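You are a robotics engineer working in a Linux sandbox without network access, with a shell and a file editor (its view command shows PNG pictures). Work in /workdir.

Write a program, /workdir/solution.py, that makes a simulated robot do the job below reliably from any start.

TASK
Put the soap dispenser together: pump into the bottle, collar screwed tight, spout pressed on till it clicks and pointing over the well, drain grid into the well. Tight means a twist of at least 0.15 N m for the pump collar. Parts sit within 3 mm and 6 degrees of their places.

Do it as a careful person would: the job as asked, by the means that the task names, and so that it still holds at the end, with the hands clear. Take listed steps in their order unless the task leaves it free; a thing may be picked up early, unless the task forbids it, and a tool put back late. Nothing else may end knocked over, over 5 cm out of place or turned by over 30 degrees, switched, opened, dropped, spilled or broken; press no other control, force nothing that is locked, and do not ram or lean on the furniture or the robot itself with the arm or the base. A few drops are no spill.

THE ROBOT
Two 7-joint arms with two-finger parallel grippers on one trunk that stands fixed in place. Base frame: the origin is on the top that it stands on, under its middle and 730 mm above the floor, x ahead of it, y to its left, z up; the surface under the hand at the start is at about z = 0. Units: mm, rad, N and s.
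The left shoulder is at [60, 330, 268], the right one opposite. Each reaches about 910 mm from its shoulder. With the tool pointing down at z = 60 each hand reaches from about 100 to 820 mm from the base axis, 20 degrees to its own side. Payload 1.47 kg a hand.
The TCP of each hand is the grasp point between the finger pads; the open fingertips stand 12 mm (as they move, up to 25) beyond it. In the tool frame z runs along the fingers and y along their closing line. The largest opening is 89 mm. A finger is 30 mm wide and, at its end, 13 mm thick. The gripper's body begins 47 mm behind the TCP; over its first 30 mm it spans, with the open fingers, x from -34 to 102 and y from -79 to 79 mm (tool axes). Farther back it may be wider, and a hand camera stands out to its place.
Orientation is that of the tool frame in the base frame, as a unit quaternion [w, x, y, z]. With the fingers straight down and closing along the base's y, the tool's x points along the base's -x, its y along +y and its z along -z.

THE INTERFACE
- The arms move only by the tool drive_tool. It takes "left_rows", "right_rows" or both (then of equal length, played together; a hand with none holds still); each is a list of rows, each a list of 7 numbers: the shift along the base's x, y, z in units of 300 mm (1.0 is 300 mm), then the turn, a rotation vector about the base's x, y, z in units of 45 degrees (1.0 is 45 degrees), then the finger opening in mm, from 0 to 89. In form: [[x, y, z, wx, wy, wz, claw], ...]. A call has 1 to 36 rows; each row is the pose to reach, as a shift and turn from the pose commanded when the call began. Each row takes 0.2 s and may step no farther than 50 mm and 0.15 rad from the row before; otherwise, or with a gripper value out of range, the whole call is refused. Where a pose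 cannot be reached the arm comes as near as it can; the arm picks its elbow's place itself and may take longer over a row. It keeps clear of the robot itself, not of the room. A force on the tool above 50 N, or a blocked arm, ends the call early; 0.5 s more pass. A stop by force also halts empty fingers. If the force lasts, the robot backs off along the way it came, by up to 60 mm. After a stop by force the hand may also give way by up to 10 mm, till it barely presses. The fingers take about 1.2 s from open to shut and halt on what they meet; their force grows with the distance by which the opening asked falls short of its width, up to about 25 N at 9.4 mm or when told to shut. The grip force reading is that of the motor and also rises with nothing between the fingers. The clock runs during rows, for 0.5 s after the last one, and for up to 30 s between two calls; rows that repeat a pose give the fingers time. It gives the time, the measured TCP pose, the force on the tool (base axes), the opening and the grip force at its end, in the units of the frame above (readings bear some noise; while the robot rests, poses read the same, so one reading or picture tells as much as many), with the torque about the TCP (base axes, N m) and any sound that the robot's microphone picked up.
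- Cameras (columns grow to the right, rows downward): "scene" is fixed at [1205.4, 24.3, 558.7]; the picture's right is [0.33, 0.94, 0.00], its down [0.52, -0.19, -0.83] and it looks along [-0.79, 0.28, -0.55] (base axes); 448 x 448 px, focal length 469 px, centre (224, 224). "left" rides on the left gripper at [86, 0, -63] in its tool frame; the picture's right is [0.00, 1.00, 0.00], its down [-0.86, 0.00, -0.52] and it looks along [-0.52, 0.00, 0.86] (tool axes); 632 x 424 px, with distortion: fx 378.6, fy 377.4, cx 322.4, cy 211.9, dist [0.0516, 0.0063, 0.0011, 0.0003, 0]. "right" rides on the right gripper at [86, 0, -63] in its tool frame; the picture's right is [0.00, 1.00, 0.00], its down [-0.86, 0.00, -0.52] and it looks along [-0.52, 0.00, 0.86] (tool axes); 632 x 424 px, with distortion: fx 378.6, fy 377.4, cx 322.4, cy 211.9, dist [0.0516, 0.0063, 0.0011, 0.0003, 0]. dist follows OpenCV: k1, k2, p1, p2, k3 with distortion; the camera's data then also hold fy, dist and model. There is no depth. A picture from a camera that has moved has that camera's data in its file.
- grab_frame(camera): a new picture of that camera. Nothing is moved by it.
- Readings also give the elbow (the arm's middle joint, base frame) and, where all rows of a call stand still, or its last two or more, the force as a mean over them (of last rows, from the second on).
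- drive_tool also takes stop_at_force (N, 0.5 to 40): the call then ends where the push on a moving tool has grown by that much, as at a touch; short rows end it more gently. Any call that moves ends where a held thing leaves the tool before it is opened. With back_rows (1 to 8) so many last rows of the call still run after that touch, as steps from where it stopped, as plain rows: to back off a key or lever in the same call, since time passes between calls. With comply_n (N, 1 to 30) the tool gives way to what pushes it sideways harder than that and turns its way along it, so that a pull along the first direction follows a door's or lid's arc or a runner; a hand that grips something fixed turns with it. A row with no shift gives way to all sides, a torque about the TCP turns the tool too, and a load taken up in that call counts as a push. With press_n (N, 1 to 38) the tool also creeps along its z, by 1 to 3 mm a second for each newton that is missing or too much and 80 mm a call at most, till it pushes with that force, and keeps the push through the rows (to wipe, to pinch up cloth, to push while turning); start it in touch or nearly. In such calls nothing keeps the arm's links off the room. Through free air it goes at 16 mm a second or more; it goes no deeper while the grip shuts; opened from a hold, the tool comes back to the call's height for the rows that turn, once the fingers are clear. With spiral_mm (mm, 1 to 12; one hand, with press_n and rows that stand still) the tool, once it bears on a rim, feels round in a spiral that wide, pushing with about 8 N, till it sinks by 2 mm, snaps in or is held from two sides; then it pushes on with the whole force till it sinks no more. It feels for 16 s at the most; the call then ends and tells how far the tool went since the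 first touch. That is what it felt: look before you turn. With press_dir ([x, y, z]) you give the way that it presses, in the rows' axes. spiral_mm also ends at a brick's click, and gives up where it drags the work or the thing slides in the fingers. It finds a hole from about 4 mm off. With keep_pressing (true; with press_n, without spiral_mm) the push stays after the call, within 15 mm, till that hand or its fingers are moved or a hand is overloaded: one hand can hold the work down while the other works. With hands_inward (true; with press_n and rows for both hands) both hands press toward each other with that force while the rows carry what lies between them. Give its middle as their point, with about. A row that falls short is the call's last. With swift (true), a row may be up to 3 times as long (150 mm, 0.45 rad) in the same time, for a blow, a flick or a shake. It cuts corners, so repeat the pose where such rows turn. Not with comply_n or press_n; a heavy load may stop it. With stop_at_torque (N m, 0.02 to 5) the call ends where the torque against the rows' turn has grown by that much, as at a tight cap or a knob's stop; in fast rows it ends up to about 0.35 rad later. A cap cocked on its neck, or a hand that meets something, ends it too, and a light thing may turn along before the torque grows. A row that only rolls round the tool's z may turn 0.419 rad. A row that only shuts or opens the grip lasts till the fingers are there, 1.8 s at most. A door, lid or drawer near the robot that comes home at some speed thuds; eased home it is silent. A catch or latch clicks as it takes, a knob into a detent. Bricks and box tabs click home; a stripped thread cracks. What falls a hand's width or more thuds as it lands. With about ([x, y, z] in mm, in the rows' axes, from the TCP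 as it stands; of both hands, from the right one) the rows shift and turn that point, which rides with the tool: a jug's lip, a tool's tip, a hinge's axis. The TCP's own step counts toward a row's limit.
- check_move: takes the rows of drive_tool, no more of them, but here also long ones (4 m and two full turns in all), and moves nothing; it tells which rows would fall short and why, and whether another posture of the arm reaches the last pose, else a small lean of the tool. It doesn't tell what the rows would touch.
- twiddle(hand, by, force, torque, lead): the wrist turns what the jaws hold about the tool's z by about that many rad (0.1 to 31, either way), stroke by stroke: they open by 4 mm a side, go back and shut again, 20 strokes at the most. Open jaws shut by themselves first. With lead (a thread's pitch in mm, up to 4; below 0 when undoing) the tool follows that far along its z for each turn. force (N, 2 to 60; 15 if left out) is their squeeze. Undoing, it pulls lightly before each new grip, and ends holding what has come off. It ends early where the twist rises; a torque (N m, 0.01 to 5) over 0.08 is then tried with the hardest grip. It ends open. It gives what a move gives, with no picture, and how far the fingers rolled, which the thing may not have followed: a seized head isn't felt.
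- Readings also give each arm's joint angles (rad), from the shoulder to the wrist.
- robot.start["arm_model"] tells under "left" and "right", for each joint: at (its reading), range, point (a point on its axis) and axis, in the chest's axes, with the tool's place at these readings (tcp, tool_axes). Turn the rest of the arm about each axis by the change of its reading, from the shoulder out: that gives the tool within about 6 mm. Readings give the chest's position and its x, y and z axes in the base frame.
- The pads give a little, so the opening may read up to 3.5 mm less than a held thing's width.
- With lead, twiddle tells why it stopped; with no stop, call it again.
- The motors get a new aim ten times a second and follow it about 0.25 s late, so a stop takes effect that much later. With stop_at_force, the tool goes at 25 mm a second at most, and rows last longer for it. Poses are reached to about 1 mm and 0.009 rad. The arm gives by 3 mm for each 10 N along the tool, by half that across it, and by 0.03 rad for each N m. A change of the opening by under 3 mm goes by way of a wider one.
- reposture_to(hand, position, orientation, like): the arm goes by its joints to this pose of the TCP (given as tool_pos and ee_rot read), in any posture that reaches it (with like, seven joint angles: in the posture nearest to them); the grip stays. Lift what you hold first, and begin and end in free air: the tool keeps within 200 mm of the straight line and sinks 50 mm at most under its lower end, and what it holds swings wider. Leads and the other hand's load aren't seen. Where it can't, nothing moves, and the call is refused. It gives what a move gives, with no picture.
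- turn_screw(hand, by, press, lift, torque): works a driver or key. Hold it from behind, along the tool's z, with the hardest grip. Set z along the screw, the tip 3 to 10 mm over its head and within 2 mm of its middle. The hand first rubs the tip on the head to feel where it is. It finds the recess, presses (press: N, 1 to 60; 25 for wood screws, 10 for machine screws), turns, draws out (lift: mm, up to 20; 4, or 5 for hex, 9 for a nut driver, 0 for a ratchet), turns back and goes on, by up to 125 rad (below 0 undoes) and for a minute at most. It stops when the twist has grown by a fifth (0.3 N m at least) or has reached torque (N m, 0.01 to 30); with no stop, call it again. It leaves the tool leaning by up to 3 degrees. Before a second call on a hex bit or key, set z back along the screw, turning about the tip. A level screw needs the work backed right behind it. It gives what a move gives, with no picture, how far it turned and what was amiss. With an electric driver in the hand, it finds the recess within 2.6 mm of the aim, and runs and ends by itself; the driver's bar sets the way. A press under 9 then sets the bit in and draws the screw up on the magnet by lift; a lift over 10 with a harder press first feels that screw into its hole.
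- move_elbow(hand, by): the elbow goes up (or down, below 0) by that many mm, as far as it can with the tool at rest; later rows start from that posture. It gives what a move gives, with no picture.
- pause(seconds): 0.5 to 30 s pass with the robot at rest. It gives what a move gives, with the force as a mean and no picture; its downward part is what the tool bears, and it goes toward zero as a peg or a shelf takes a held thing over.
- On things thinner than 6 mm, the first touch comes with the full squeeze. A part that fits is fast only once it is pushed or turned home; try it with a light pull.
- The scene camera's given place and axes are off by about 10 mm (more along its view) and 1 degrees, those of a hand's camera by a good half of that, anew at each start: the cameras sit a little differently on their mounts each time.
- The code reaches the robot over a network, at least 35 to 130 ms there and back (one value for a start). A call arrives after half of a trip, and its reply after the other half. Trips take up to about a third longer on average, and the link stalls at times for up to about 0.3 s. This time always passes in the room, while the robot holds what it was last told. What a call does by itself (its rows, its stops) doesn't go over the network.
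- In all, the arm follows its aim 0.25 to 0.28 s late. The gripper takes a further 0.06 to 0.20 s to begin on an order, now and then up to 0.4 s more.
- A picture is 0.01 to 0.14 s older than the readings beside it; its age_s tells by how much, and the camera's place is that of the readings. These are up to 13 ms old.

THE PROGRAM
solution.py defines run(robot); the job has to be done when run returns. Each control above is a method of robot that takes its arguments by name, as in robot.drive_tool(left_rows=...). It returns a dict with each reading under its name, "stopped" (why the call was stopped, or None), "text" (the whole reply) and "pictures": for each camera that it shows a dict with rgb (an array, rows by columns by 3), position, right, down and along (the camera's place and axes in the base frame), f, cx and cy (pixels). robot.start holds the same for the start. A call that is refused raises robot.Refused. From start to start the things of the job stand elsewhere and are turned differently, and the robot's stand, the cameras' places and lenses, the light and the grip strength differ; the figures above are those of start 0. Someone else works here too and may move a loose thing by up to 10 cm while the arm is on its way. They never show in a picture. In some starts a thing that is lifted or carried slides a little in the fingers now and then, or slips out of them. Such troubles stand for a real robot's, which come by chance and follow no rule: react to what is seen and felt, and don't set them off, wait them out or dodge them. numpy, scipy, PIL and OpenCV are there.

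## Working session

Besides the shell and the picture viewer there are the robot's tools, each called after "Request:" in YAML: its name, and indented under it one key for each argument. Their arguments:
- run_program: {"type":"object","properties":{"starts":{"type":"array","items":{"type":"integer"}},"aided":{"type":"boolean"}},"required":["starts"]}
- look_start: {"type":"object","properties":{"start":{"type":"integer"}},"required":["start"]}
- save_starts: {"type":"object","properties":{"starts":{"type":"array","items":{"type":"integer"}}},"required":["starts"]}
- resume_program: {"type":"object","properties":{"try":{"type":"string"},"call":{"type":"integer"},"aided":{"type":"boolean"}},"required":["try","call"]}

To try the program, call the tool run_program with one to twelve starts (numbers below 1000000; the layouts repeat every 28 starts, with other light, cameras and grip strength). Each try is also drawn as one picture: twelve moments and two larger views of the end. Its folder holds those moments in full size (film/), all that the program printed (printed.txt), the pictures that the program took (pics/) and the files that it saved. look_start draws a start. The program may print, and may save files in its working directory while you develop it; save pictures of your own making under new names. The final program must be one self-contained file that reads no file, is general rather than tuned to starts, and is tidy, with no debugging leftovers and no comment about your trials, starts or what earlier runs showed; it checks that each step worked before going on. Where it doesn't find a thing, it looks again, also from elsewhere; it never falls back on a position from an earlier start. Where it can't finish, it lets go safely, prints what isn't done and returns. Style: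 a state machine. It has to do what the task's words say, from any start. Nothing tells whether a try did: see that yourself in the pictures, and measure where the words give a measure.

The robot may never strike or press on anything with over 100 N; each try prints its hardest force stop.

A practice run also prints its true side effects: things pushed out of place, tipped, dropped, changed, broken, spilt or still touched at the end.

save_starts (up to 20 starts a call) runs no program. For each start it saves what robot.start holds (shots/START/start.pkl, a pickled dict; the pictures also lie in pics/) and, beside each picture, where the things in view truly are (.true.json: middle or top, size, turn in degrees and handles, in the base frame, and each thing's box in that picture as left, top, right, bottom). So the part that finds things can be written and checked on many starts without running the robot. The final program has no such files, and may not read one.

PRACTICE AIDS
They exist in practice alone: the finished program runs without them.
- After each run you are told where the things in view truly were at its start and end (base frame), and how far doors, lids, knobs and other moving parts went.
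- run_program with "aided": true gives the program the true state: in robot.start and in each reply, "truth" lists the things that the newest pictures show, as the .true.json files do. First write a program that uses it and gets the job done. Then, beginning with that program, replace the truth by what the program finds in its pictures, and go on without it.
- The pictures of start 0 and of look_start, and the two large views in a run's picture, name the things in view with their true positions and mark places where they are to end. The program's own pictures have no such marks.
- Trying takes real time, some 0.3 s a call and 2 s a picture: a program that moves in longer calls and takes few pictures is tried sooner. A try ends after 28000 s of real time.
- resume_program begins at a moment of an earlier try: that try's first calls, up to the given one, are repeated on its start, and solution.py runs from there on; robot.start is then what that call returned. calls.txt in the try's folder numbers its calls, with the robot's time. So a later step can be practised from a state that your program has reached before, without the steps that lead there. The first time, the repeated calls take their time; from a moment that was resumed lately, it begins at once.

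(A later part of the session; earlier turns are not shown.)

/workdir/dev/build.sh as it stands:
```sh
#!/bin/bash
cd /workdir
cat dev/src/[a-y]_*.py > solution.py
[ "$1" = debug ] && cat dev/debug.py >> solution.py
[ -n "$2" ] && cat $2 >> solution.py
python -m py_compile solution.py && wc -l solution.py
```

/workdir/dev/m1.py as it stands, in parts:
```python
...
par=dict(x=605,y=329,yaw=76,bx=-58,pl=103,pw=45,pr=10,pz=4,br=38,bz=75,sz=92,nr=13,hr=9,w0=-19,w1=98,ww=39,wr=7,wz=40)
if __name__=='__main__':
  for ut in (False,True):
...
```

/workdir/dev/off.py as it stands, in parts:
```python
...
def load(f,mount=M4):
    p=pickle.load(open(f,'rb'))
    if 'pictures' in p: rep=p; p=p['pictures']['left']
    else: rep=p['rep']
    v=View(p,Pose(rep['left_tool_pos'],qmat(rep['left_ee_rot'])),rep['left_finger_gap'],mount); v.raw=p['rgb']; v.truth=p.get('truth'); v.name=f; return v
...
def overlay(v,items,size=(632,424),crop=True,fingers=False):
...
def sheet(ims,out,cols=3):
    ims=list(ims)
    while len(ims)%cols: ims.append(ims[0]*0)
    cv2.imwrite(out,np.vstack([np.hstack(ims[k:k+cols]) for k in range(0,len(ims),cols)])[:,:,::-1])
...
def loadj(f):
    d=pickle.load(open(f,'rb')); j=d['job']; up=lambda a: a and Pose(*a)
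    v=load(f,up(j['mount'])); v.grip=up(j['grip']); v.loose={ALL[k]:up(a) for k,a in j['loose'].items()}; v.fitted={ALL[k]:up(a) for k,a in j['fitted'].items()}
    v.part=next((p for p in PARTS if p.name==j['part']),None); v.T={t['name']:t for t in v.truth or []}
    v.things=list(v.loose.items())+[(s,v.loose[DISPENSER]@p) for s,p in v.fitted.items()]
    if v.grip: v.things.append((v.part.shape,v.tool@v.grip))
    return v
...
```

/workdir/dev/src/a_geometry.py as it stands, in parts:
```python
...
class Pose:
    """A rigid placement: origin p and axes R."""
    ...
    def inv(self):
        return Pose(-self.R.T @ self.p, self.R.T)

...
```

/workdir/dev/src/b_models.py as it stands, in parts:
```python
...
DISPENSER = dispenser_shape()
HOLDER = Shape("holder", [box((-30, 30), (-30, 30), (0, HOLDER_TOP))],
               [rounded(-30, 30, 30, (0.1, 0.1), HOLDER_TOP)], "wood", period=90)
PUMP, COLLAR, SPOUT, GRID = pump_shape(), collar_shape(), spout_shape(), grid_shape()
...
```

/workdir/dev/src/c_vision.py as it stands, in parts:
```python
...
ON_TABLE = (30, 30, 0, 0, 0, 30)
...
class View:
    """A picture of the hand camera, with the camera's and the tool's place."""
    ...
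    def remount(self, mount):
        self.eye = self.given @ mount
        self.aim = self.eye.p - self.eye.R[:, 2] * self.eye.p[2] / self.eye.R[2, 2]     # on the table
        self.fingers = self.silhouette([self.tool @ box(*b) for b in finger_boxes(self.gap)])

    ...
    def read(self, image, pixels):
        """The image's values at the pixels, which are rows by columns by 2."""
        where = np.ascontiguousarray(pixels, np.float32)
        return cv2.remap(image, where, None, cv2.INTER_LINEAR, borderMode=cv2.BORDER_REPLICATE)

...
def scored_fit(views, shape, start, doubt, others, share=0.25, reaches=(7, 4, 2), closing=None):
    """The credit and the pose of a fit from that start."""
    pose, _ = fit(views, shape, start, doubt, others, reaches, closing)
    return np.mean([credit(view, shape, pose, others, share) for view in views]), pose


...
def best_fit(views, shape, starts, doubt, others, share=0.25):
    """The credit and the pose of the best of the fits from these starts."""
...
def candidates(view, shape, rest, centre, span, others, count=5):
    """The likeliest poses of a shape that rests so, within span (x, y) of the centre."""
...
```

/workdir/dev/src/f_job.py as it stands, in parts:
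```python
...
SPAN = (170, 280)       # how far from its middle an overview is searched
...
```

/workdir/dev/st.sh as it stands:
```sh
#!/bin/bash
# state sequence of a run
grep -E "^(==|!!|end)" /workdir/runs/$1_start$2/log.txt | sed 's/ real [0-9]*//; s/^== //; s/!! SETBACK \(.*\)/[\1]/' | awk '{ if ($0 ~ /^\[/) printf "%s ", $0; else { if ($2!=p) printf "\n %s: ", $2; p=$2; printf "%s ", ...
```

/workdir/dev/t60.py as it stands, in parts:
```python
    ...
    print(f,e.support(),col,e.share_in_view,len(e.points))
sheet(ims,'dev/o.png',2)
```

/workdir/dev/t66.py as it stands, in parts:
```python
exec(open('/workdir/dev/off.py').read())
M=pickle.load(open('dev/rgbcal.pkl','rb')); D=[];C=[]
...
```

Request:
run_program:
  starts: [96,97,98,99,100,101,102,103,104,105,106,107]

```text
start 96: the program ran to its end; ended at 539 s after 155 calls; force stops 0; side effects: none; picture: runs/041_start96/film.png
truly, at the start (base frame, mm): soap dispenser middle [591.0, 317.0, 53.0], turned 83.0 degrees; soap pump middle [620.0, 68.0, 73.0], turned 123.0 degrees; drain grid middle [605.0, 516.0, 17.0], turned 83.0 degrees; pump collar middle [707.0, -22.0, 9.0], turned 67.0 degrees; pump spout middle [759.0, 166.0, 12.0], turned 103.0 degrees; tea towel middle [452.0, -20.0, 3.0]; egg middle [418.0, 317.0, 26.0], turned 77.0 degrees; pump holder middle [620.0, 68.0, 48.0], turned 123.0 degrees; egg middle [418.0, 267.0, 26.0], turned 77.0 degrees; side plate middle [420.0, 300.0, 10.0], turned 90.0 degrees; measuring jug middle [200.0, -20.0, 73.0], turned -120.0 degrees; spray bottle middle [470.0, -360.0, 135.0], turned -150.0 degrees; kitchen scale middle [240.0, -280.0, 9.0], turned -90.0 degrees; mug middle [170.0, 220.0, 48.0], turned -130.0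 degrees
truly, at the end (base frame, mm): soap dispenser middle [594.0, 316.0, 53.0], turned 79.0 degrees; soap pump middle [583.0, 259.0, 81.0], turned 138.0 degrees; drain grid middle [601.0, 353.0, 25.0], turned 79.0 degrees; pump collar middle [583.0, 259.0, 102.0], turned 89.0 degrees; pump spout middle [587.0, 282.0, 150.0], turned 79.0 degrees; egg middle [418.0, 317.0, 26.0], turned 77.0 degrees; spray bottle middle [470.0, -360.0, 135.0], turned -150.0 degrees; egg middle [418.0, 267.0, 26.0], turned 77.0 degrees; side plate middle [420.0, 300.0, 10.0], turned 90.0 degrees; pump holder middle [620.0, 68.0, 48.0], turned 123.0 degrees
Setback: the collar is not where it was

start 97: the program ran to its end; ended at 446 s after 145 calls; force stops 0; side effects: none; picture: runs/041_start97/film.png
truly, at the start (base frame, mm): soap dispenser middle [598.0, 264.0, 53.0], turned 99.0 degrees; soap pump middle [621.0, 58.0, 73.0], turned 59.0 degrees; drain grid middle [731.0, 389.0, 17.0], turned 98.0 degrees; pump collar middle [622.0, -44.0, 9.0], turned 79.0 degrees; pump spout middle [724.0, 267.0, 12.0], turned 112.0 degrees; egg middle [418.0, 317.0, 26.0], turned 77.0 degrees; egg middle [418.0, 267.0, 26.0], turned 77.0 degrees; side plate middle [420.0, 300.0, 10.0], turned 90.0 degrees; spray bottle trigger middle [502.0, -342.0, 225.0], turned to -0.0 degrees (shut 0.0, open 20.0); measuring jug middle [200.0, -20.0, 73.0], turned -120.0 degrees; tea towel middle [452.0, -20.0, 3.0]; mug middle [170.0, 220.0, 48.0], turned -130.0 degrees; spray bottle middle [470.0, -360.0, 135.0], turned -150.0 degrees; pump holder middle [621.0, 58.0, 48.0], turned 59.0 degrees; kitchen scale middle [240.0, -280.0, 9.0], turned -90.0 degrees
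truly, at the end (base frame, mm): soap dispenser middle [599.0, 264.0, 53.0], turned 96.0 degrees; soap pump middle [605.0, 206.0, 81.0], turned 82.0 degrees; drain grid middle [596.0, 302.0, 25.0], turned 96.0 degrees; pump collar middle [605.0, 206.0, 102.0], turned 118.0 degrees; pump spout middle [603.0, 229.0, 150.0], turned 96.0 degrees; spray bottle trigger middle [502.0, -342.0, 225.0], turned to -0.0 degrees (shut 0.0, open 20.0); egg middle [418.0, 317.0, 26.0], turned 77.0 degrees; spray bottle middle [470.0, -360.0, 135.0], turned -150.0 degrees; egg middle [418.0, 267.0, 26.0], turned 77.0 degrees; side plate middle [420.0, 300.0, 10.0], turned 90.0 degrees; pump holder middle [621.0, 58.0, 48.0], turned 59.0 degrees
truly, parts that move: spray bottle trigger turns from 0 (shut) to 20 (open) degrees: -0 at the start, -0 to -0 on the way, -0 at the end

start 98: the program ran to its end; ended at 436 s after 132 calls; force stops 0; side effects: none; picture: runs/041_start98/film.png
truly, at the start (base frame, mm): soap dispenser middle [616.0, 282.0, 53.0], turned 85.0 degrees; soap pump middle [652.0, 80.0, 73.0], turned 79.0 degrees; drain grid middle [684.0, 506.0, 17.0], turned 116.0 degrees; pump collar middle [755.0, 67.0, 9.0], turned 93.0 degrees; pump spout middle [711.0, 184.0, 12.0], turned 106.0 degrees; spray bottle trigger middle [502.0, -342.0, 225.0], turned to -0.0 degrees (shut 0.0, open 20.0); spray bottle middle [470.0, -360.0, 135.0], turned -150.0 degrees; egg middle [418.0, 317.0, 26.0], turned 77.0 degrees; egg middle [418.0, 267.0, 26.0], turned 77.0 degrees; side plate middle [420.0, 300.0, 10.0], turned 90.0 degrees; mug middle [170.0, 220.0, 48.0], turned -130.0 degrees; kitchen scale middle [240.0, -280.0, 9.0],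 turned -90.0 degrees
truly, at the end (base frame, mm): soap dispenser middle [616.0, 282.0, 53.0], turned 83.0 degrees; soap pump middle [609.0, 224.0, 81.0], turned 86.0 degrees; drain grid middle [620.0, 319.0, 25.0], turned 83.0 degrees; pump collar middle [609.0, 224.0, 102.0], turned 104.0 degrees; pump spout middle [611.0, 247.0, 150.0], turned 84.0 degrees; spray bottle trigger middle [502.0, -342.0, 225.0], turned to -0.0 degrees (shut 0.0, open 20.0); egg middle [418.0, 317.0, 26.0], turned 77.0 degrees; pump holder middle [652.0, 80.0, 48.0], turned 79.0 degrees; spray bottle middle [470.0, -360.0, 135.0], turned -150.0 degrees; egg middle [418.0, 267.0, 26.0], turned 77.0 degrees; side plate middle [420.0, 300.0, 10.0], turned 90.0 degrees
truly, parts that move: spray bottle trigger turns from 0 (shut) to 20 (open) degrees: -0 at the start, -0 to -0 on the way, -0 at the end

start 99: the program ran to its end; ended at 452 s after 141 calls; force stops 0; side effects: none; picture: runs/041_start99/film.png
truly, at the start (base frame, mm): soap dispenser middle [615.0, 282.0, 53.0], turned 93.0 degrees; soap pump middle [706.0, 85.0, 73.0], turned 112.0 degrees; drain grid middle [661.0, 479.0, 17.0], turned 110.0 degrees; pump collar middle [613.0, -17.0, 9.0], turned 67.0 degrees; pump spout middle [617.0, 114.0, 12.0], turned 81.0 degrees; egg middle [418.0, 317.0, 26.0], turned 77.0 degrees; side plate middle [420.0, 300.0, 10.0], turned 90.0 degrees; egg middle [418.0, 267.0, 26.0], turned 77.0 degrees; measuring jug middle [200.0, -20.0, 73.0], turned -120.0 degrees; tea towel middle [452.0, -20.0, 3.0]; spray bottle middle [470.0, -360.0, 135.0], turned -150.0 degrees; kitchen scale middle [240.0, -280.0, 9.0], turned -90.0 degrees; mug middle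 [170.0, 220.0, 48.0], turned -130.0 degrees
truly, at the end (base frame, mm): soap dispenser middle [617.0, 282.0, 53.0], turned 91.0 degrees; soap pump middle [618.0, 224.0, 81.0], turned 121.0 degrees; drain grid middle [616.0, 320.0, 25.0], turned 92.0 degrees; pump collar middle [619.0, 224.0, 102.0], turned 80.0 degrees; pump spout middle [618.0, 247.0, 150.0], turned 91.0 degrees; egg middle [418.0, 317.0, 26.0], turned 77.0 degrees; pump holder middle [706.0, 85.0, 48.0], turned 112.0 degrees; spray bottle middle [470.0, -360.0, 135.0], turned -150.0 degrees; egg middle [418.0, 267.0, 26.0], turned 77.0 degrees; side plate middle [420.0, 300.0, 10.0], turned 90.0 degrees

start 100: the program ran to its end; ended at 431 s after 129 calls; force stops 0; side effects: none; picture: runs/041_start100/film.png
truly, at the start (base frame, mm): soap dispenser middle [595.0, 275.0, 53.0], turned 82.0 degrees; soap pump middle [686.0, 88.0, 73.0], turned 112.0 degrees; drain grid middle [602.0, 470.0, 17.0], turned 90.0 degrees; pump collar middle [683.0, -2.0, 9.0], turned 110.0 degrees; pump spout middle [748.0, 195.0, 12.0], turned 88.0 degrees; egg middle [418.0, 317.0, 26.0], turned 77.0 degrees; egg middle [418.0, 267.0, 26.0], turned 77.0 degrees; side plate middle [420.0, 300.0, 10.0], turned 90.0 degrees; measuring jug middle [200.0, -20.0, 73.0], turned -120.0 degrees; mug middle [170.0, 220.0, 48.0], turned -130.0 degrees; tea towel middle [452.0, -20.0, 3.0]; spray bottle middle [470.0, -360.0, 135.0], turned -150.0 degrees; kitchen scale middle [240.0, -280.0, 9.0], turned -90.0 degrees; pump holder middle [686.0, 88.0, 48.0], turned 112.0 degrees
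truly, at the end (base frame, mm): soap dispenser middle [596.0, 274.0, 53.0], turned 80.0 degrees; soap pump middle [586.0, 217.0, 81.0], turned 109.0 degrees; drain grid middle [603.0, 311.0, 25.0], turned 80.0 degrees; pump collar middle [586.0, 217.0, 102.0], turned -159.0 degrees; pump spout middle [590.0, 239.0, 150.0], turned 80.0 degrees; pump holder middle [686.0, 88.0, 48.0], turned 112.0 degrees; egg middle [418.0, 317.0, 26.0], turned 77.0 degrees; spray bottle middle [470.0, -360.0, 135.0], turned -150.0 degrees; egg middle [418.0, 267.0, 26.0], turned 77.0 degrees; side plate middle [420.0, 300.0, 10.0], turned 90.0 degrees

start 101: the program ran to its end; ended at 503 s after 153 calls; force stops 0; side effects: none; picture: runs/041_start101/film.png
truly, at the start (base frame, mm): soap dispenser middle [592.0, 354.0, 53.0], turned 89.0 degrees; soap pump middle [635.0, 173.0, 73.0], turned 78.0 degrees; drain grid middle [717.0, 375.0, 17.0], turned 110.0 degrees; pump collar middle [590.0, 80.0, 9.0], turned 91.0 degrees; pump spout middle [753.0, 185.0, 12.0], turned 85.0 degrees; egg middle [418.0, 317.0, 26.0], turned 77.0 degrees; egg middle [418.0, 267.0, 26.0], turned 77.0 degrees; side plate middle [420.0, 300.0, 10.0], turned 90.0 degrees; mug middle [170.0, 220.0, 48.0], turned -130.0 degrees; tea towel middle [452.0, -20.0, 3.0]; measuring jug middle [200.0, -20.0, 73.0], turned -120.0 degrees; spray bottle middle [470.0, -360.0, 135.0], turned -150.0 degrees; pump holder middle [635.0, 173.0, 48.0], turned 78.0 degrees
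truly, at the end (base frame, mm): soap dispenser middle [597.0, 355.0, 53.0], turned 84.0 degrees; soap pump middle [590.0, 297.0, 81.0], turned 83.0 degrees; drain grid middle [601.0, 393.0, 25.0], turned 84.0 degrees; pump collar middle [590.0, 297.0, 102.0], turned 148.0 degrees; pump spout middle [593.0, 319.0, 150.0], turned 83.0 degrees; pump holder middle [635.0, 173.0, 48.0], turned 78.0 degrees; egg middle [418.0, 317.0, 26.0], turned 77.0 degrees; egg middle [418.0, 267.0, 26.0], turned 77.0 degrees; spray bottle middle [470.0, -360.0, 135.0], turned -150.0 degrees; side plate middle [420.0, 300.0, 10.0], turned 90.0 degrees
Setback: the grid is not where it was

start 102: the program ran to its end; ended at 417 s after 134 calls; force stops 0; side effects: none; picture: runs/041_start102/film.png
truly, at the start (base frame, mm): soap dispenser middle [590.0, 351.0, 53.0], turned 85.0 degrees; soap pump middle [650.0, 126.0, 73.0], turned 93.0 degrees; drain grid middle [711.0, 429.0, 17.0], turned 79.0 degrees; pump collar middle [706.0, -35.0, 9.0], turned 67.0 degrees; pump spout middle [686.0, 247.0, 12.0], turned 76.0 degrees; egg middle [418.0, 317.0, 26.0], turned 77.0 degrees; side plate middle [420.0, 300.0, 10.0], turned 90.0 degrees; egg middle [418.0, 267.0, 26.0], turned 77.0 degrees; tea towel middle [452.0, -20.0, 3.0]; measuring jug middle [200.0, -20.0, 73.0], turned -120.0 degrees; pump holder middle [650.0, 126.0, 48.0], turned 93.0 degrees; spray bottle middle [470.0, -360.0, 135.0], turned -150.0 degrees; mug middle [170.0, 220.0, 48.0], turned -130.0 degrees
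truly, at the end (base frame, mm): soap dispenser middle [593.0, 351.0, 53.0], turned 81.0 degrees; soap pump middle [585.0, 293.0, 81.0], turned 96.0 degrees; drain grid middle [599.0, 388.0, 25.0], turned 81.0 degrees; pump collar middle [584.0, 293.0, 102.0], turned 73.0 degrees; pump spout middle [589.0, 316.0, 150.0], turned 81.0 degrees; pump holder middle [650.0, 126.0, 48.0], turned 93.0 degrees; egg middle [418.0, 317.0, 26.0], turned 77.0 degrees; spray bottle middle [470.0, -360.0, 135.0], turned -150.0 degrees; egg middle [418.0, 267.0, 26.0], turned 77.0 degrees; side plate middle [420.0, 300.0, 10.0], turned 90.0 degrees

start 103: the program ran to its end; ended at 744 s after 191 calls; force stops 0; side effects: none; picture: runs/041_start103/film.png
truly, at the start (base frame, mm): soap dispenser middle [603.0, 281.0, 53.0], turned 85.0 degrees; soap pump middle [715.0, 93.0, 73.0], turned 81.0 degrees; drain grid middle [664.0, 503.0, 17.0], turned 108.0 degrees; pump collar middle [668.0, -11.0, 9.0], turned 58.0 degrees; pump spout middle [709.0, 183.0, 12.0], turned 92.0 degrees; egg middle [418.0, 317.0, 26.0], turned 77.0 degrees; egg middle [418.0, 267.0, 26.0], turned 77.0 degrees; side plate middle [420.0, 300.0, 10.0], turned 90.0 degrees; measuring jug middle [200.0, -20.0, 73.0], turned -120.0 degrees; tea towel middle [452.0, -20.0, 3.0]; mug middle [170.0, 220.0, 48.0], turned -130.0 degrees; spray bottle middle [470.0, -360.0, 135.0], turned -150.0 degrees; kitchen scale middle [240.0, -280.0, 9.0], turned -90.0 degrees
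truly, at the end (base frame, mm): soap dispenser middle [603.0, 281.0, 53.0], turned 85.0 degrees; soap pump middle [599.0, 223.0, 81.0], turned 85.0 degrees; drain grid middle [606.0, 319.0, 25.0], turned 85.0 degrees; pump collar middle [599.0, 223.0, 102.0], turned 105.0 degrees; pump spout middle [600.0, 245.0, 150.0], turned 86.0 degrees; pump holder middle [715.0, 93.0, 48.0], turned 81.0 degrees; egg middle [418.0, 317.0, 26.0], turned 77.0 degrees; spray bottle middle [470.0, -360.0, 135.0], turned -150.0 degrees; egg middle [418.0, 267.0, 26.0], turned 77.0 degrees; side plate middle [420.0, 300.0, 10.0], turned 90.0 degrees
Setback: the spout is not where it was

start 104: the program ran to its end; ended at 407 s after 132 calls; force stops 0; side effects: none; picture: runs/041_start104/film.png
truly, at the start (base frame, mm): soap dispenser middle [617.0, 356.0, 53.0], turned 89.0 degrees; soap pump middle [660.0, 90.0, 73.0], turned 101.0 degrees; drain grid middle [741.0, 404.0, 17.0], turned 94.0 degrees; pump collar middle [590.0, -18.0, 9.0], turned 88.0 degrees; pump spout middle [704.0, 246.0, 12.0], turned 86.0 degrees; measuring jug middle [200.0, -20.0, 73.0], turned -120.0 degrees; tea towel middle [452.0, -20.0, 3.0]; egg middle [418.0, 317.0, 26.0], turned 77.0 degrees; side plate middle [420.0, 300.0, 10.0], turned 90.0 degrees; egg middle [418.0, 267.0, 26.0], turned 77.0 degrees; pump holder middle [660.0, 90.0, 48.0], turned 101.0 degrees; spray bottle middle [470.0, -360.0, 135.0], turned -150.0 degrees; kitchen scale middle [240.0, -280.0, 9.0], turned -90.0 degrees; mug middle [170.0, 220.0, 48.0], turned -130.0 degrees
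truly, at the end (base frame, mm): soap dispenser middle [618.0, 357.0, 53.0], turned 87.0 degrees; soap pump middle [615.0, 299.0, 81.0], turned 116.0 degrees; drain grid middle [621.0, 395.0, 25.0], turned 87.0 degrees; pump collar middle [615.0, 299.0, 102.0], turned 118.0 degrees; pump spout middle [616.0, 321.0, 150.0], turned 87.0 degrees; pump holder middle [660.0, 90.0, 48.0], turned 101.0 degrees; egg middle [418.0, 317.0, 26.0], turned 77.0 degrees; spray bottle middle [470.0, -360.0, 135.0], turned -150.0 degrees; egg middle [418.0, 267.0, 26.0], turned 77.0 degrees; side plate middle [420.0, 300.0, 10.0], turned 90.0 degrees

start 105: the program ran to its end; ended at 480 s after 139 calls; force stops 0; side effects: none; picture: runs/041_start105/film.png
truly, at the start (base frame, mm): soap dispenser middle [597.0, 344.0, 53.0], turned 94.0 degrees; soap pump middle [671.0, 135.0, 73.0], turned 94.0 degrees; drain grid middle [724.0, 364.0, 17.0], turned 69.0 degrees; pump collar middle [749.0, 109.0, 9.0], turned 54.0 degrees; pump spout middle [749.0, 238.0, 12.0], turned 78.0 degrees; tea towel middle [452.0, -20.0, 3.0]; egg middle [418.0, 317.0, 26.0], turned 77.0 degrees; egg middle [418.0, 267.0, 26.0], turned 77.0 degrees; side plate middle [420.0, 300.0, 10.0], turned 90.0 degrees; pump holder middle [671.0, 135.0, 48.0], turned 94.0 degrees; measuring jug middle [200.0, -20.0, 73.0], turned -120.0 degrees; mug middle [170.0, 220.0, 48.0], turned -130.0 degrees
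truly, at the end (base frame, mm): soap dispenser middle [597.0, 343.0, 53.0], turned 93.0 degrees; soap pump middle [599.0, 285.0, 81.0], turned 105.0 degrees; drain grid middle [596.0, 382.0, 25.0], turned 93.0 degrees; pump collar middle [600.0, 285.0, 102.0], turned 29.0 degrees; pump spout middle [598.0, 308.0, 150.0], turned 93.0 degrees; pump holder middle [671.0, 135.0, 48.0], turned 94.0 degrees; egg middle [418.0, 317.0, 26.0], turned 77.0 degrees; spray bottle middle [470.0, -360.0, 135.0], turned -150.0 degrees; egg middle [418.0, 267.0, 26.0], turned 77.0 degrees; side plate middle [420.0, 300.0, 10.0], turned 90.0 degrees

start 106: the program ran to its end; ended at 479 s after 149 calls; force stops 0; side effects: none; picture: runs/041_start106/film.png
truly, at the start (base frame, mm): soap dispenser middle [602.0, 319.0, 53.0], turned 91.0 degrees; soap pump middle [609.0, 100.0, 73.0], turned 88.0 degrees; drain grid middle [647.0, 507.0, 17.0], turned 91.0 degrees; pump collar middle [762.0, 74.0, 9.0], turned 76.0 degrees; pump spout middle [717.0, 324.0, 12.0], turned 62.0 degrees; pump holder middle [609.0, 100.0, 48.0], turned 88.0 degrees; tea towel middle [452.0, -20.0, 3.0]; spray bottle trigger middle [502.0, -342.0, 225.0], turned to -0.0 degrees (shut 0.0, open 20.0); egg middle [418.0, 317.0, 26.0], turned 77.0 degrees; egg middle [418.0, 267.0, 26.0], turned 77.0 degrees; side plate middle [420.0, 300.0, 10.0], turned 90.0 degrees; measuring jug middle [200.0, -20.0, 73.0], turned -120.0 degrees; mug middle [170.0, 220.0, 48.0], turned -130.0 degrees; spray bottle middle [470.0, -360.0, 135.0], turned -150.0 degrees
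truly, at the end (base frame, mm): soap dispenser middle [602.0, 319.0, 53.0], turned 90.0 degrees; soap pump middle [602.0, 260.0, 81.0], turned 105.0 degrees; drain grid middle [602.0, 358.0, 25.0], turned 89.0 degrees; pump collar middle [602.0, 261.0, 102.0], turned 87.0 degrees; pump spout middle [602.0, 283.0, 150.0], turned 90.0 degrees; spray bottle trigger middle [502.0, -342.0, 225.0], turned to -0.0 degrees (shut 0.0, open 20.0); pump holder middle [609.0, 100.0, 48.0], turned 88.0 degrees; egg middle [418.0, 317.0, 26.0], turned 77.0 degrees; spray bottle middle [470.0, -360.0, 135.0], turned -150.0 degrees; egg middle [418.0, 267.0, 26.0], turned 77.0 degrees; side plate middle [420.0, 300.0, 10.0], turned 90.0 degrees
truly, parts that move: spray bottle trigger turns from 0 (shut) to 20 (open) degrees: -0 at the start, -0 to -0 on the way, -0 at the end
Setback: the spout is not where it was

start 107: the program ran to its end; ended at 458 s after 133 calls; force stops 0; side effects: none; picture: runs/041_start107/film.png
truly, at the start (base frame, mm): soap dispenser middle [595.0, 331.0, 53.0], turned 95.0 degrees; soap pump middle [658.0, 100.0, 73.0], turned 75.0 degrees; drain grid middle [715.0, 357.0, 17.0], turned 86.0 degrees; pump collar middle [623.0, -12.0, 9.0], turned 84.0 degrees; pump spout middle [719.0, 227.0, 12.0], turned 83.0 degrees; egg middle [418.0, 317.0, 26.0], turned 77.0 degrees; measuring jug middle [200.0, -20.0, 73.0], turned -120.0 degrees; egg middle [418.0, 267.0, 26.0], turned 77.0 degrees; side plate middle [420.0, 300.0, 10.0], turned 90.0 degrees; tea towel middle [452.0, -20.0, 3.0]; mug middle [170.0, 220.0, 48.0], turned -130.0 degrees; pump holder middle [658.0, 100.0, 48.0], turned 75.0 degrees;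 spray bottle middle [470.0, -360.0, 135.0], turned -150.0 degrees; kitchen scale middle [240.0, -280.0, 9.0], turned -90.0 degrees
truly, at the end (base frame, mm): soap dispenser middle [598.0, 330.0, 53.0], turned 91.0 degrees; soap pump middle [599.0, 272.0, 81.0], turned 79.0 degrees; drain grid middle [597.0, 369.0, 25.0], turned 91.0 degrees; pump collar middle [599.0, 272.0, 102.0], turned 116.0 degrees; pump spout middle [598.0, 294.0, 150.0], turned 91.0 degrees; pump holder middle [658.0, 100.0, 48.0], turned 75.0 degrees; egg middle [418.0, 317.0, 26.0], turned 77.0 degrees; spray bottle middle [470.0, -360.0, 135.0], turned -150.0 degrees; egg middle [418.0, 267.0, 26.0], turned 77.0 degrees; side plate middle [420.0, 300.0, 10.0], turned 90.0 degrees
```

View /workdir/runs/041_start103/film.png

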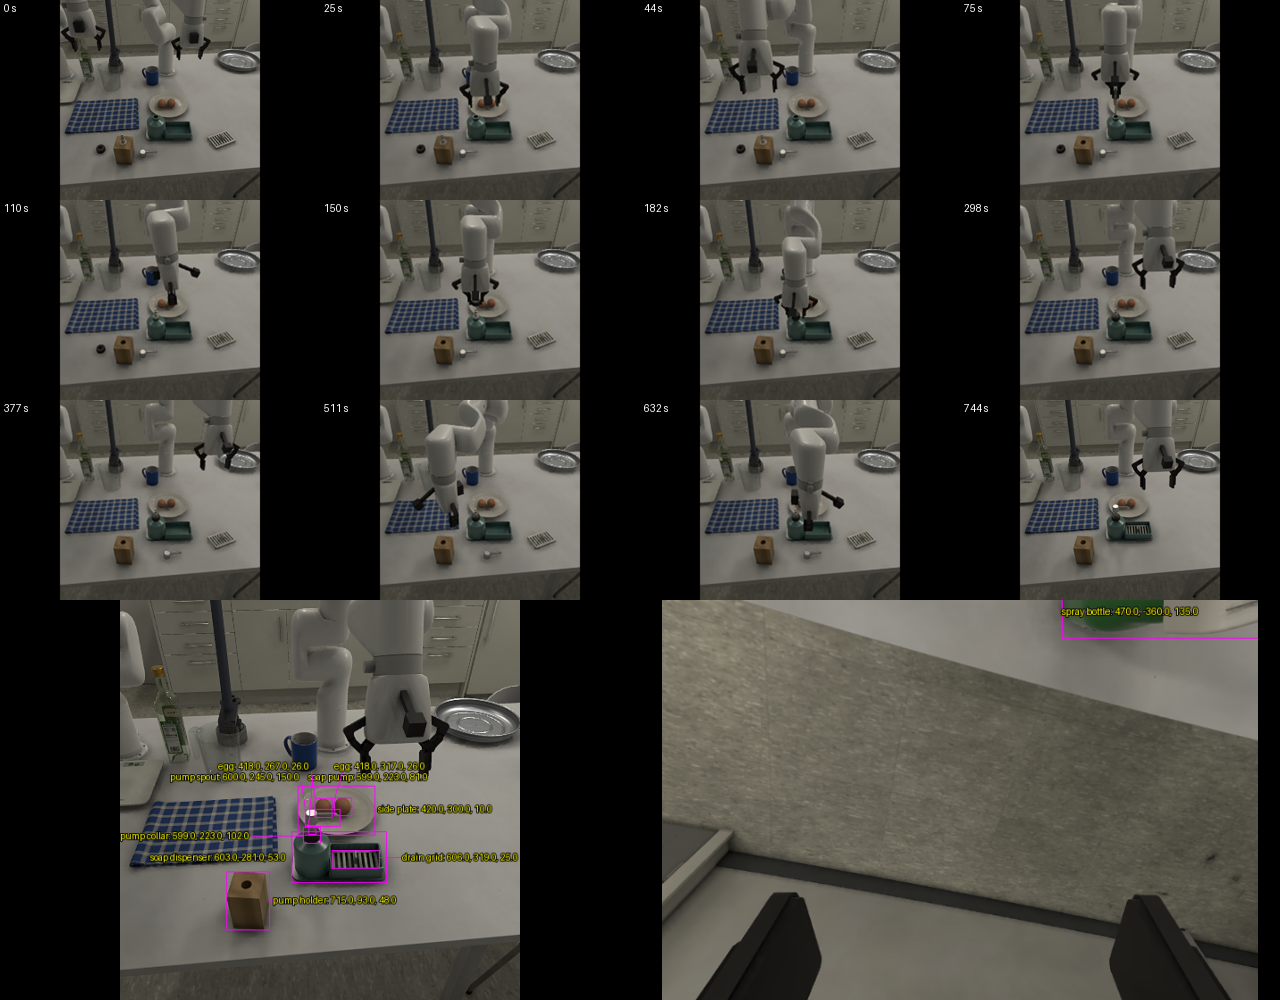

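```bash
cd /workdir; dev/st.sh 040 87; dev/st.sh 040 95; grep -E "scores" runs/040_start87/log.txt | cut -c1-420; grep -c "" runs/041_start103/calls.txt; awk '{print}' runs/041_start103/calls.txt | sed -n '95,150p' | cut -c1-60 | paste - - - | head -30
```

```text
 pump: prepare calibrate survey pick carry align insert release inspect 
 collar: survey pick carry align insert release inspect screw inspect 
 spout: survey search pick carry align insert release inspect 
 grid: survey pick carry align insert release inspect 
 : tidy finish end 

 pump: prepare calibrate survey pick carry align insert release inspect 
 collar: survey pick carry align insert release inspect screw inspect [the dispenser is not where it was] recover survey inspect 
 spout: survey pick carry [the arm was stopped: the held thing left the tool] recover survey search pick lay_down [the spout was laid down to be taken anew] recover survey search pick lay_down [the spout was laid down to be taken anew] recover survey search pick [the spout is not where it was] recover survey search pick carry align insert release inspect 
 grid: survey pick carry align insert release inspect 
 : tidy finish end 
    scores ['disp 1.00', 'hold 0.21', 'grid 0.99', 'coll 0.92', 'spou 0.79', 'disp 0.99', 'hold 0.93', 'grid 0.93', 'coll 0.98', 'spou 0.73'] 442
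    scores ['disp 1.00', 'hold 0.78', 'grid 0.99', 'coll 0.95', 'spou 0.79', 'disp 0.99', 'hold 0.94', 'grid 0.93', 'coll 1.00', 'spou 0.78'] 457
    scores ['disp 1.00', 'hold 0.69', 'grid 0.99', 'spou 0.76', 'disp 0.98', 'hold 0.94', 'grid 0.92', 'spou 0.80', 'disp 0.98', 'hold 0.90', 'grid 0.96', 'spou 0.70', 'disp 0.29', 'hold 0.90', 'grid 0.24', 'spou 0.51', 'disp 0.96', 'hold 0.00', 'grid 0.95', 'spou 0.50', 'disp 0.98', 'hold 0.13', 'grid 0.23', 'spou 0.42', 'disp 0.87', 'hold 0.96', 'grid 0.37', 'spou 0.72'] 1376
    scores ['disp 1.00', 'hold 0.66', 'grid 1.00', 'disp 0.98', 'hold 0.94', 'grid 0.94'] 1380
191
95 354.7 s grab_frame	96 362.2 s drive_tool	97 362.2 s grab_frame
98 371.1 s drive_tool	99 371.1 s grab_frame	100 377.3 s drive_tool
101 377.3 s grab_frame	102 385.0 s drive_tool	103 385.0 s grab_frame
104 391.3 s drive_tool	105 391.4 s grab_frame	106 396.0 s drive_tool
107 396.0 s grab_frame	108 401.2 s drive_tool	109 401.2 s grab_frame
110 411.3 s drive_tool	111 416.5 s drive_tool	112 416.6 s grab_frame
113 421.8 s drive_tool	114 427.0 s drive_tool	115 427.0 s grab_frame
116 460.9 s drive_tool	117 466.1 s drive_tool	118 466.1 s grab_frame
119 471.3 s drive_tool	120 476.5 s drive_tool	121 476.6 s grab_frame
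122 510.6 s drive_tool	123 511.8 s drive_tool	124 511.9 s grab_frame
125 516.5 s drive_tool	126 517.6 s drive_tool	127 517.7 s grab_frame
128 551.9 s drive_tool	129 555.8 s drive_tool	130 555.9 s grab_frame
131 560.9 s drive_tool	132 565.5 s drive_tool	133 565.5 s grab_frame
134 599.5 s drive_tool	135 599.5 s grab_frame	136 607.2 s drive_tool
137 612.2 s drive_tool	138 612.3 s grab_frame	139 617.5 s drive_tool
140 622.5 s drive_tool	141 622.5 s grab_frame	142 632.4 s drive_tool
143 637.6 s drive_tool	144 637.6 s grab_frame	145 641.6 s drive_tool
146 641.6 s grab_frame	147 644.9 s drive_tool	148 646.1 s drive_tool
149 647.6 s drive_tool	150 650.2 s drive_tool	
```

```bash
cd /workdir; cp solution.py dev/final_041.py; dev/build.sh debug
```

```text
1741 solution.py
```

Request:
run_program:
  starts: [103]
  aided: true

```text
start 103: the program ran to its end; ended at 885 s after 280 calls; force stops 0; side effects: none; picture: runs/042_start103/film.png
truly, at the start (base frame, mm): soap dispenser middle [603.0, 281.0, 53.0], turned 85.0 degrees; soap pump middle [715.0, 93.0, 73.0], turned 81.0 degrees; drain grid middle [664.0, 503.0, 17.0], turned 108.0 degrees; pump collar middle [668.0, -11.0, 9.0], turned 58.0 degrees; pump spout middle [709.0, 183.0, 12.0], turned 92.0 degrees; egg middle [418.0, 317.0, 26.0], turned 77.0 degrees; egg middle [418.0, 267.0, 26.0], turned 77.0 degrees; side plate middle [420.0, 300.0, 10.0], turned 90.0 degrees; measuring jug middle [200.0, -20.0, 73.0], turned -120.0 degrees; tea towel middle [452.0, -20.0, 3.0]; mug middle [170.0, 220.0, 48.0], turned -130.0 degrees; spray bottle middle [470.0, -360.0, 135.0], turned -150.0 degrees; kitchen scale middle [240.0, -280.0, 9.0], turned -90.0 degrees
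truly, at the end (base frame, mm): soap dispenser middle [603.0, 281.0, 53.0], turned 86.0 degrees; soap pump middle [598.0, 223.0, 81.0], turned 88.0 degrees; drain grid middle [606.0, 319.0, 25.0], turned 85.0 degrees; pump collar middle [598.0, 223.0, 102.0], turned 9.0 degrees; pump spout middle [600.0, 245.0, 150.0], turned 86.0 degrees; pump holder middle [715.0, 93.0, 48.0], turned 81.0 degrees; egg middle [418.0, 317.0, 26.0], turned 77.0 degrees; spray bottle middle [470.0, -360.0, 135.0], turned -150.0 degrees; egg middle [418.0, 267.0, 26.0], turned 77.0 degrees; side plate middle [420.0, 300.0, 10.0], turned 90.0 degrees
Setback: the collar is not where it was
Setback: the arm was stopped: the held thing left the tool
The collar has slipped out of the fingers.
Setback: the collar was laid down to be taken anew
Setback: the collar was laid down to be taken anew
Setback: the collar was laid down to be taken anew
```

```bash
cd /workdir; ls runs/041_start103/pics | grep png | tr '\n' ' ' | cut -c1-1500; echo; cat runs/041_start103/pics/$(ls runs/041_start103/pics | grep json | tail -1); grep -E "mount|scores" runs/042_start103/log.txt | cut -c1-250
```

```text
000_left.png 000_right.png 000_scene.png 007_left.png 010_left.png 012_left.png 015_left.png 017_left.png 020_left.png 023_left.png 026_left.png 029_left.png 031_left.png 038_left.png 041_left.png 051_left.png 054_left.png 057_left.png 059_left.png 063_left.png 066_left.png 072_left.png 074_left.png 081_left.png 084_left.png 087_left.png 101_left.png 103_left.png 106_left.png 108_left.png 112_left.png 114_left.png 119_left.png 121_left.png 124_left.png 126_left.png 128_left.png 131_left.png 133_left.png 135_left.png 137_left.png 140_left.png 143_left.png 147_left.png 151_left.png 154_left.png 158_left.png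 161_left.png 165_left.png 168_left.png 171_left.png 174_left.png 177_left.png 181_left.png 183_left.png 189_left.png 191_left.png 201_left.png 203_left.png 205_left.png 207_left.png 210_left.png 213_left.png 219_left.png 221_left.png 227_left.png 230_left.png 

{"position": [692.5, 263.0, 297.3], "right": [-0.0827, -0.9966, -0.005], "down": [-0.9171, 0.0742, 0.3918], "along": [-0.3901, 0.037, -0.92], "f": 378.6, "cx": 322.4, "cy": 211.9, "fy": 377.4, "dist": [0.0516, 0.0063, 0.0011, 0.0003, 0], "model": "radial", "age_s": 0.044}    mount ['disp 0.92'] [ 2.72 -2.   -9.41 -0.31 -0.35 -0.3 ] [602.66 281.24   0.  ] yaw 85.4 tilt 0.0  TRUE [603. 281.] z[0.0, 105.0] yaw 85.0 tilt 0
    scores ['disp 0.98', 'hold 0.25', 'grid 0.96', 'coll 0.34', 'spou 0.84', 'disp 1.00', 'hold 1.00', 'grid 0.35', 'coll 1.00', 'spou 0.85'] 157
    scores ['disp 0.99', 'hold 0.62', 'grid 0.97', 'coll 0.26', 'spou 0.82', 'disp 0.99', 'hold 1.00', 'grid 0.40', 'coll 1.00', 'spou 0.76'] 161
    scores ['disp 0.99', 'hold 0.58', 'grid 0.97', 'coll 0.31', 'spou 0.82', 'disp 1.00', 'hold 1.00', 'grid 0.40', 'coll 0.93', 'spou 0.78', 'disp 0.99'] 244
    scores ['disp 0.99', 'hold 0.64', 'grid 0.95', 'spou 0.81', 'disp 0.99', 'hold 1.00', 'grid 0.34', 'spou 0.75', 'disp 0.99'] 307
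    scores ['disp 0.98', 'hold 0.58', 'grid 0.97', 'spou 0.83', 'disp 1.00', 'hold 1.00', 'grid 0.38', 'spou 0.79', 'disp 0.98'] 314
    scores ['disp 0.97', 'hold 0.58', 'grid 0.97', 'spou 0.78', 'disp 0.99', 'hold 1.00', 'grid 0.29', 'spou 0.77', 'disp 0.98'] 332
    scores ['disp 1.00', 'hold 0.65', 'grid 0.96', 'spou 0.56', 'disp 0.99', 'hold 1.00', 'grid 0.32', 'spou 0.80', 'disp 0.99'] 298
    scores ['disp 0.97', 'hold 0.65', 'grid 0.97', 'spou 0.79', 'disp 1.00', 'hold 1.00', 'grid 0.36', 'spou 0.80', 'disp 1.00', 'hold 0.93', 'grid 0.79', 'spou 0.72', 'disp 0.34', 'hold 1.00', 'grid 0.26', 'spou 0.83'] 422
    scores ['disp 1.00', 'hold 0.74', 'grid 0.97', 'disp 1.00', 'hold 1.00', 'grid 0.39'] 441
```

```bash
cd /workdir; cat > dev/t67.py <<'E'
exec(open('/workdir/dev/off.py').read())
from PIL import Image
j=loadj(sorted(glob.glob('runs/042_start103/v*_pump_survey.pkl'))[0])
MT=Pose(*pickle.load(open(j.name,'rb'))['job']['mount']); OFF=j.given.inv()@j.tool
def pv(f):
    p=json.load(open(f[:-4]+'.json')); p['rgb']=np.array(Image.open(f).convert('RGB'))
    v=View(p,Pose(),89,MT); v.tool=v.given@OFF; v.remount(MT); v.raw=p['rgb']; v.name=f; return v
fs=sorted(glob.glob('runs/041_start103/pics/*_left.png'))
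if __name__=='__main__':
  ims=[]
  for f in fs:
    n=int(f.split('/')[-1][:3])
    if 112<=n<=183:
        v=pv(f); ims.append(cv2.resize(overlay(v,[],crop=False),(316,212))); cv2.putText(ims[-1],str(n),(5,40),0,.8,(255,255,0),2)
  sheet(ims,'dev/o.png',5)
E
timeout 100 python dev/t67.py
```

```text
(no output)
```

View /workdir/dev/o.png

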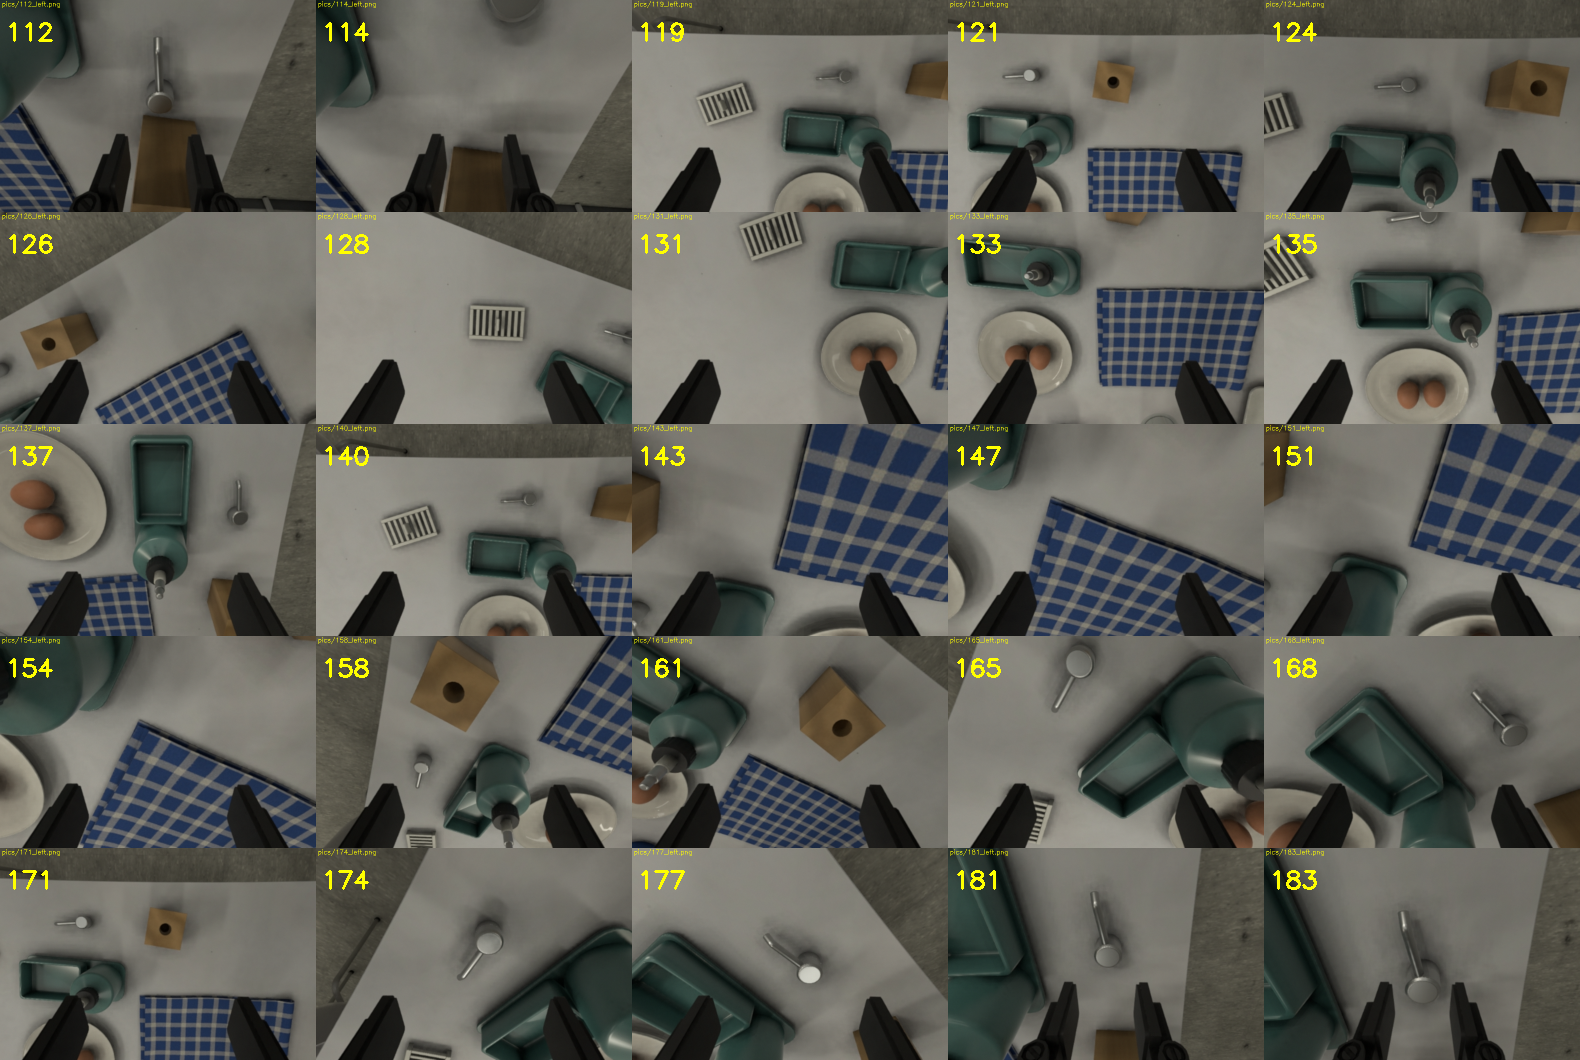

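```bash
cd /workdir; cat > dev/t68.py <<'E'
__name__='x'
exec(open('/workdir/dev/t67.py').read())
g=lambda n: pv('runs/041_start103/pics/%03d_left.png'%n)
D=P(602.7,281,85); H=P(715,93,81); G=P(664,503,108)
others=[(DISPENSER,D),(HOLDER,H),(GRID,G)]
vs=[g(174),g(177)]
st=[p for v in vs for p in candidates(v,SPOUT,Pose(),np.array([730,265,0.]),(60,60),others)]
s,T=best_fit(vs,SPOUT,st,ON_TABLE,others); print(s,T.p,T.yaw)
ims=[]
for n in (119,121,124,137,140,171,165,168):
    v=g(n); c=candidates(v,SPOUT,Pose(),v.aim,SPAN,others,count=30)
    rank=[k for k,p in enumerate(c) if np.linalg.norm(p.p-T.p)<8]
    s,p=best_fit([v],SPOUT,[T],ON_TABLE,others,0.5)
    fits=sorted([scored_fit([v],SPOUT,q,ON_TABLE,others,0.5) for q in c[:5]],key=first_of,reverse=True)
    print(n,'rank',rank,len(c),'credit at truth %.2f'%s,p.p-T.p,[('%.2f'%a,b.p[:2].round()) for a,b in fits])
    ims.append(overlay(v,[(SPOUT,p,others)],size=(400,300)))
sheet(ims,'dev/o.png',4)
E
timeout 300 python dev/t68.py
```

```text
0.8095238095238095 [724.42 257.37   0.  ] 94.34070559545506
119 rank [3] 30 credit at truth 0.78 [-0.78 -0.95  0.  ] [('0.65', array([728., 257.])), ('0.47', array([565.,  98.])), ('0.44', array([562., 141.])), ('0.43', array([555., 107.])), ('0.34', array([565., 119.]))]
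121 rank [0] 30 credit at truth 0.80 [ 0.   -0.84  0.  ] [('0.78', array([725., 257.])), ('0.50', array([565., 133.])), ('0.35', array([558.,  65.])), ('0.34', array([559.,  32.])), ('0.25', array([556.,  -1.]))]
124 rank [0] 30 credit at truth 0.78 [-0.44 -0.83  0.  ] [('0.71', array([724., 257.])), ('0.56', array([564.,  38.])), ('0.54', array([572., -27.])), ('0.34', array([577.,  36.])), ('0.33', array([565., 143.]))]
137 rank [0] 30 credit at truth 0.87 [ 0.89 -0.49  0.  ] [('0.88', array([725., 257.])), ('0.46', array([571., 130.])), ('0.42', array([553.,  46.])), ('0.17', array([456.,  51.])), ('0.14', array([488.,  83.]))]
140 rank [3] 30 credit at truth 0.76 [-0.23 -1.11  0.  ] [('0.68', array([724., 256.])), ('0.53', array([564., 141.])), ('0.38', array([555., 107.])), ('0.36', array([565., 119.])), ('0.35', array([559.,  97.]))]
171 rank [0] 30 credit at truth 0.79 [ 0.32 -0.47  0.  ] [('0.69', array([725., 257.])), ('0.47', array([565., 133.])), ('0.43', array([ 561., -164.])), ('0.27', array([557.,  32.])), ('0.27', array([558.,  -1.]))]
165 rank [0] 30 credit at truth 0.76 [0.16 0.19 0.  ] [('0.77', array([725., 258.])), ('0.17', array([721., 327.])), ('0.15', array([639., 196.])), ('0.11', array([664., 214.])), ('0.05', array([671., 284.]))]
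168 rank [0] 30 credit at truth 0.81 [ 0.27 -0.61  0.  ] [('0.79', array([725., 257.])), ('0.30', array([724., 273.])), ('0.18', array([719., 306.])), ('0.17', array([655., 367.])), ('0.14', array([721., 329.]))]
```

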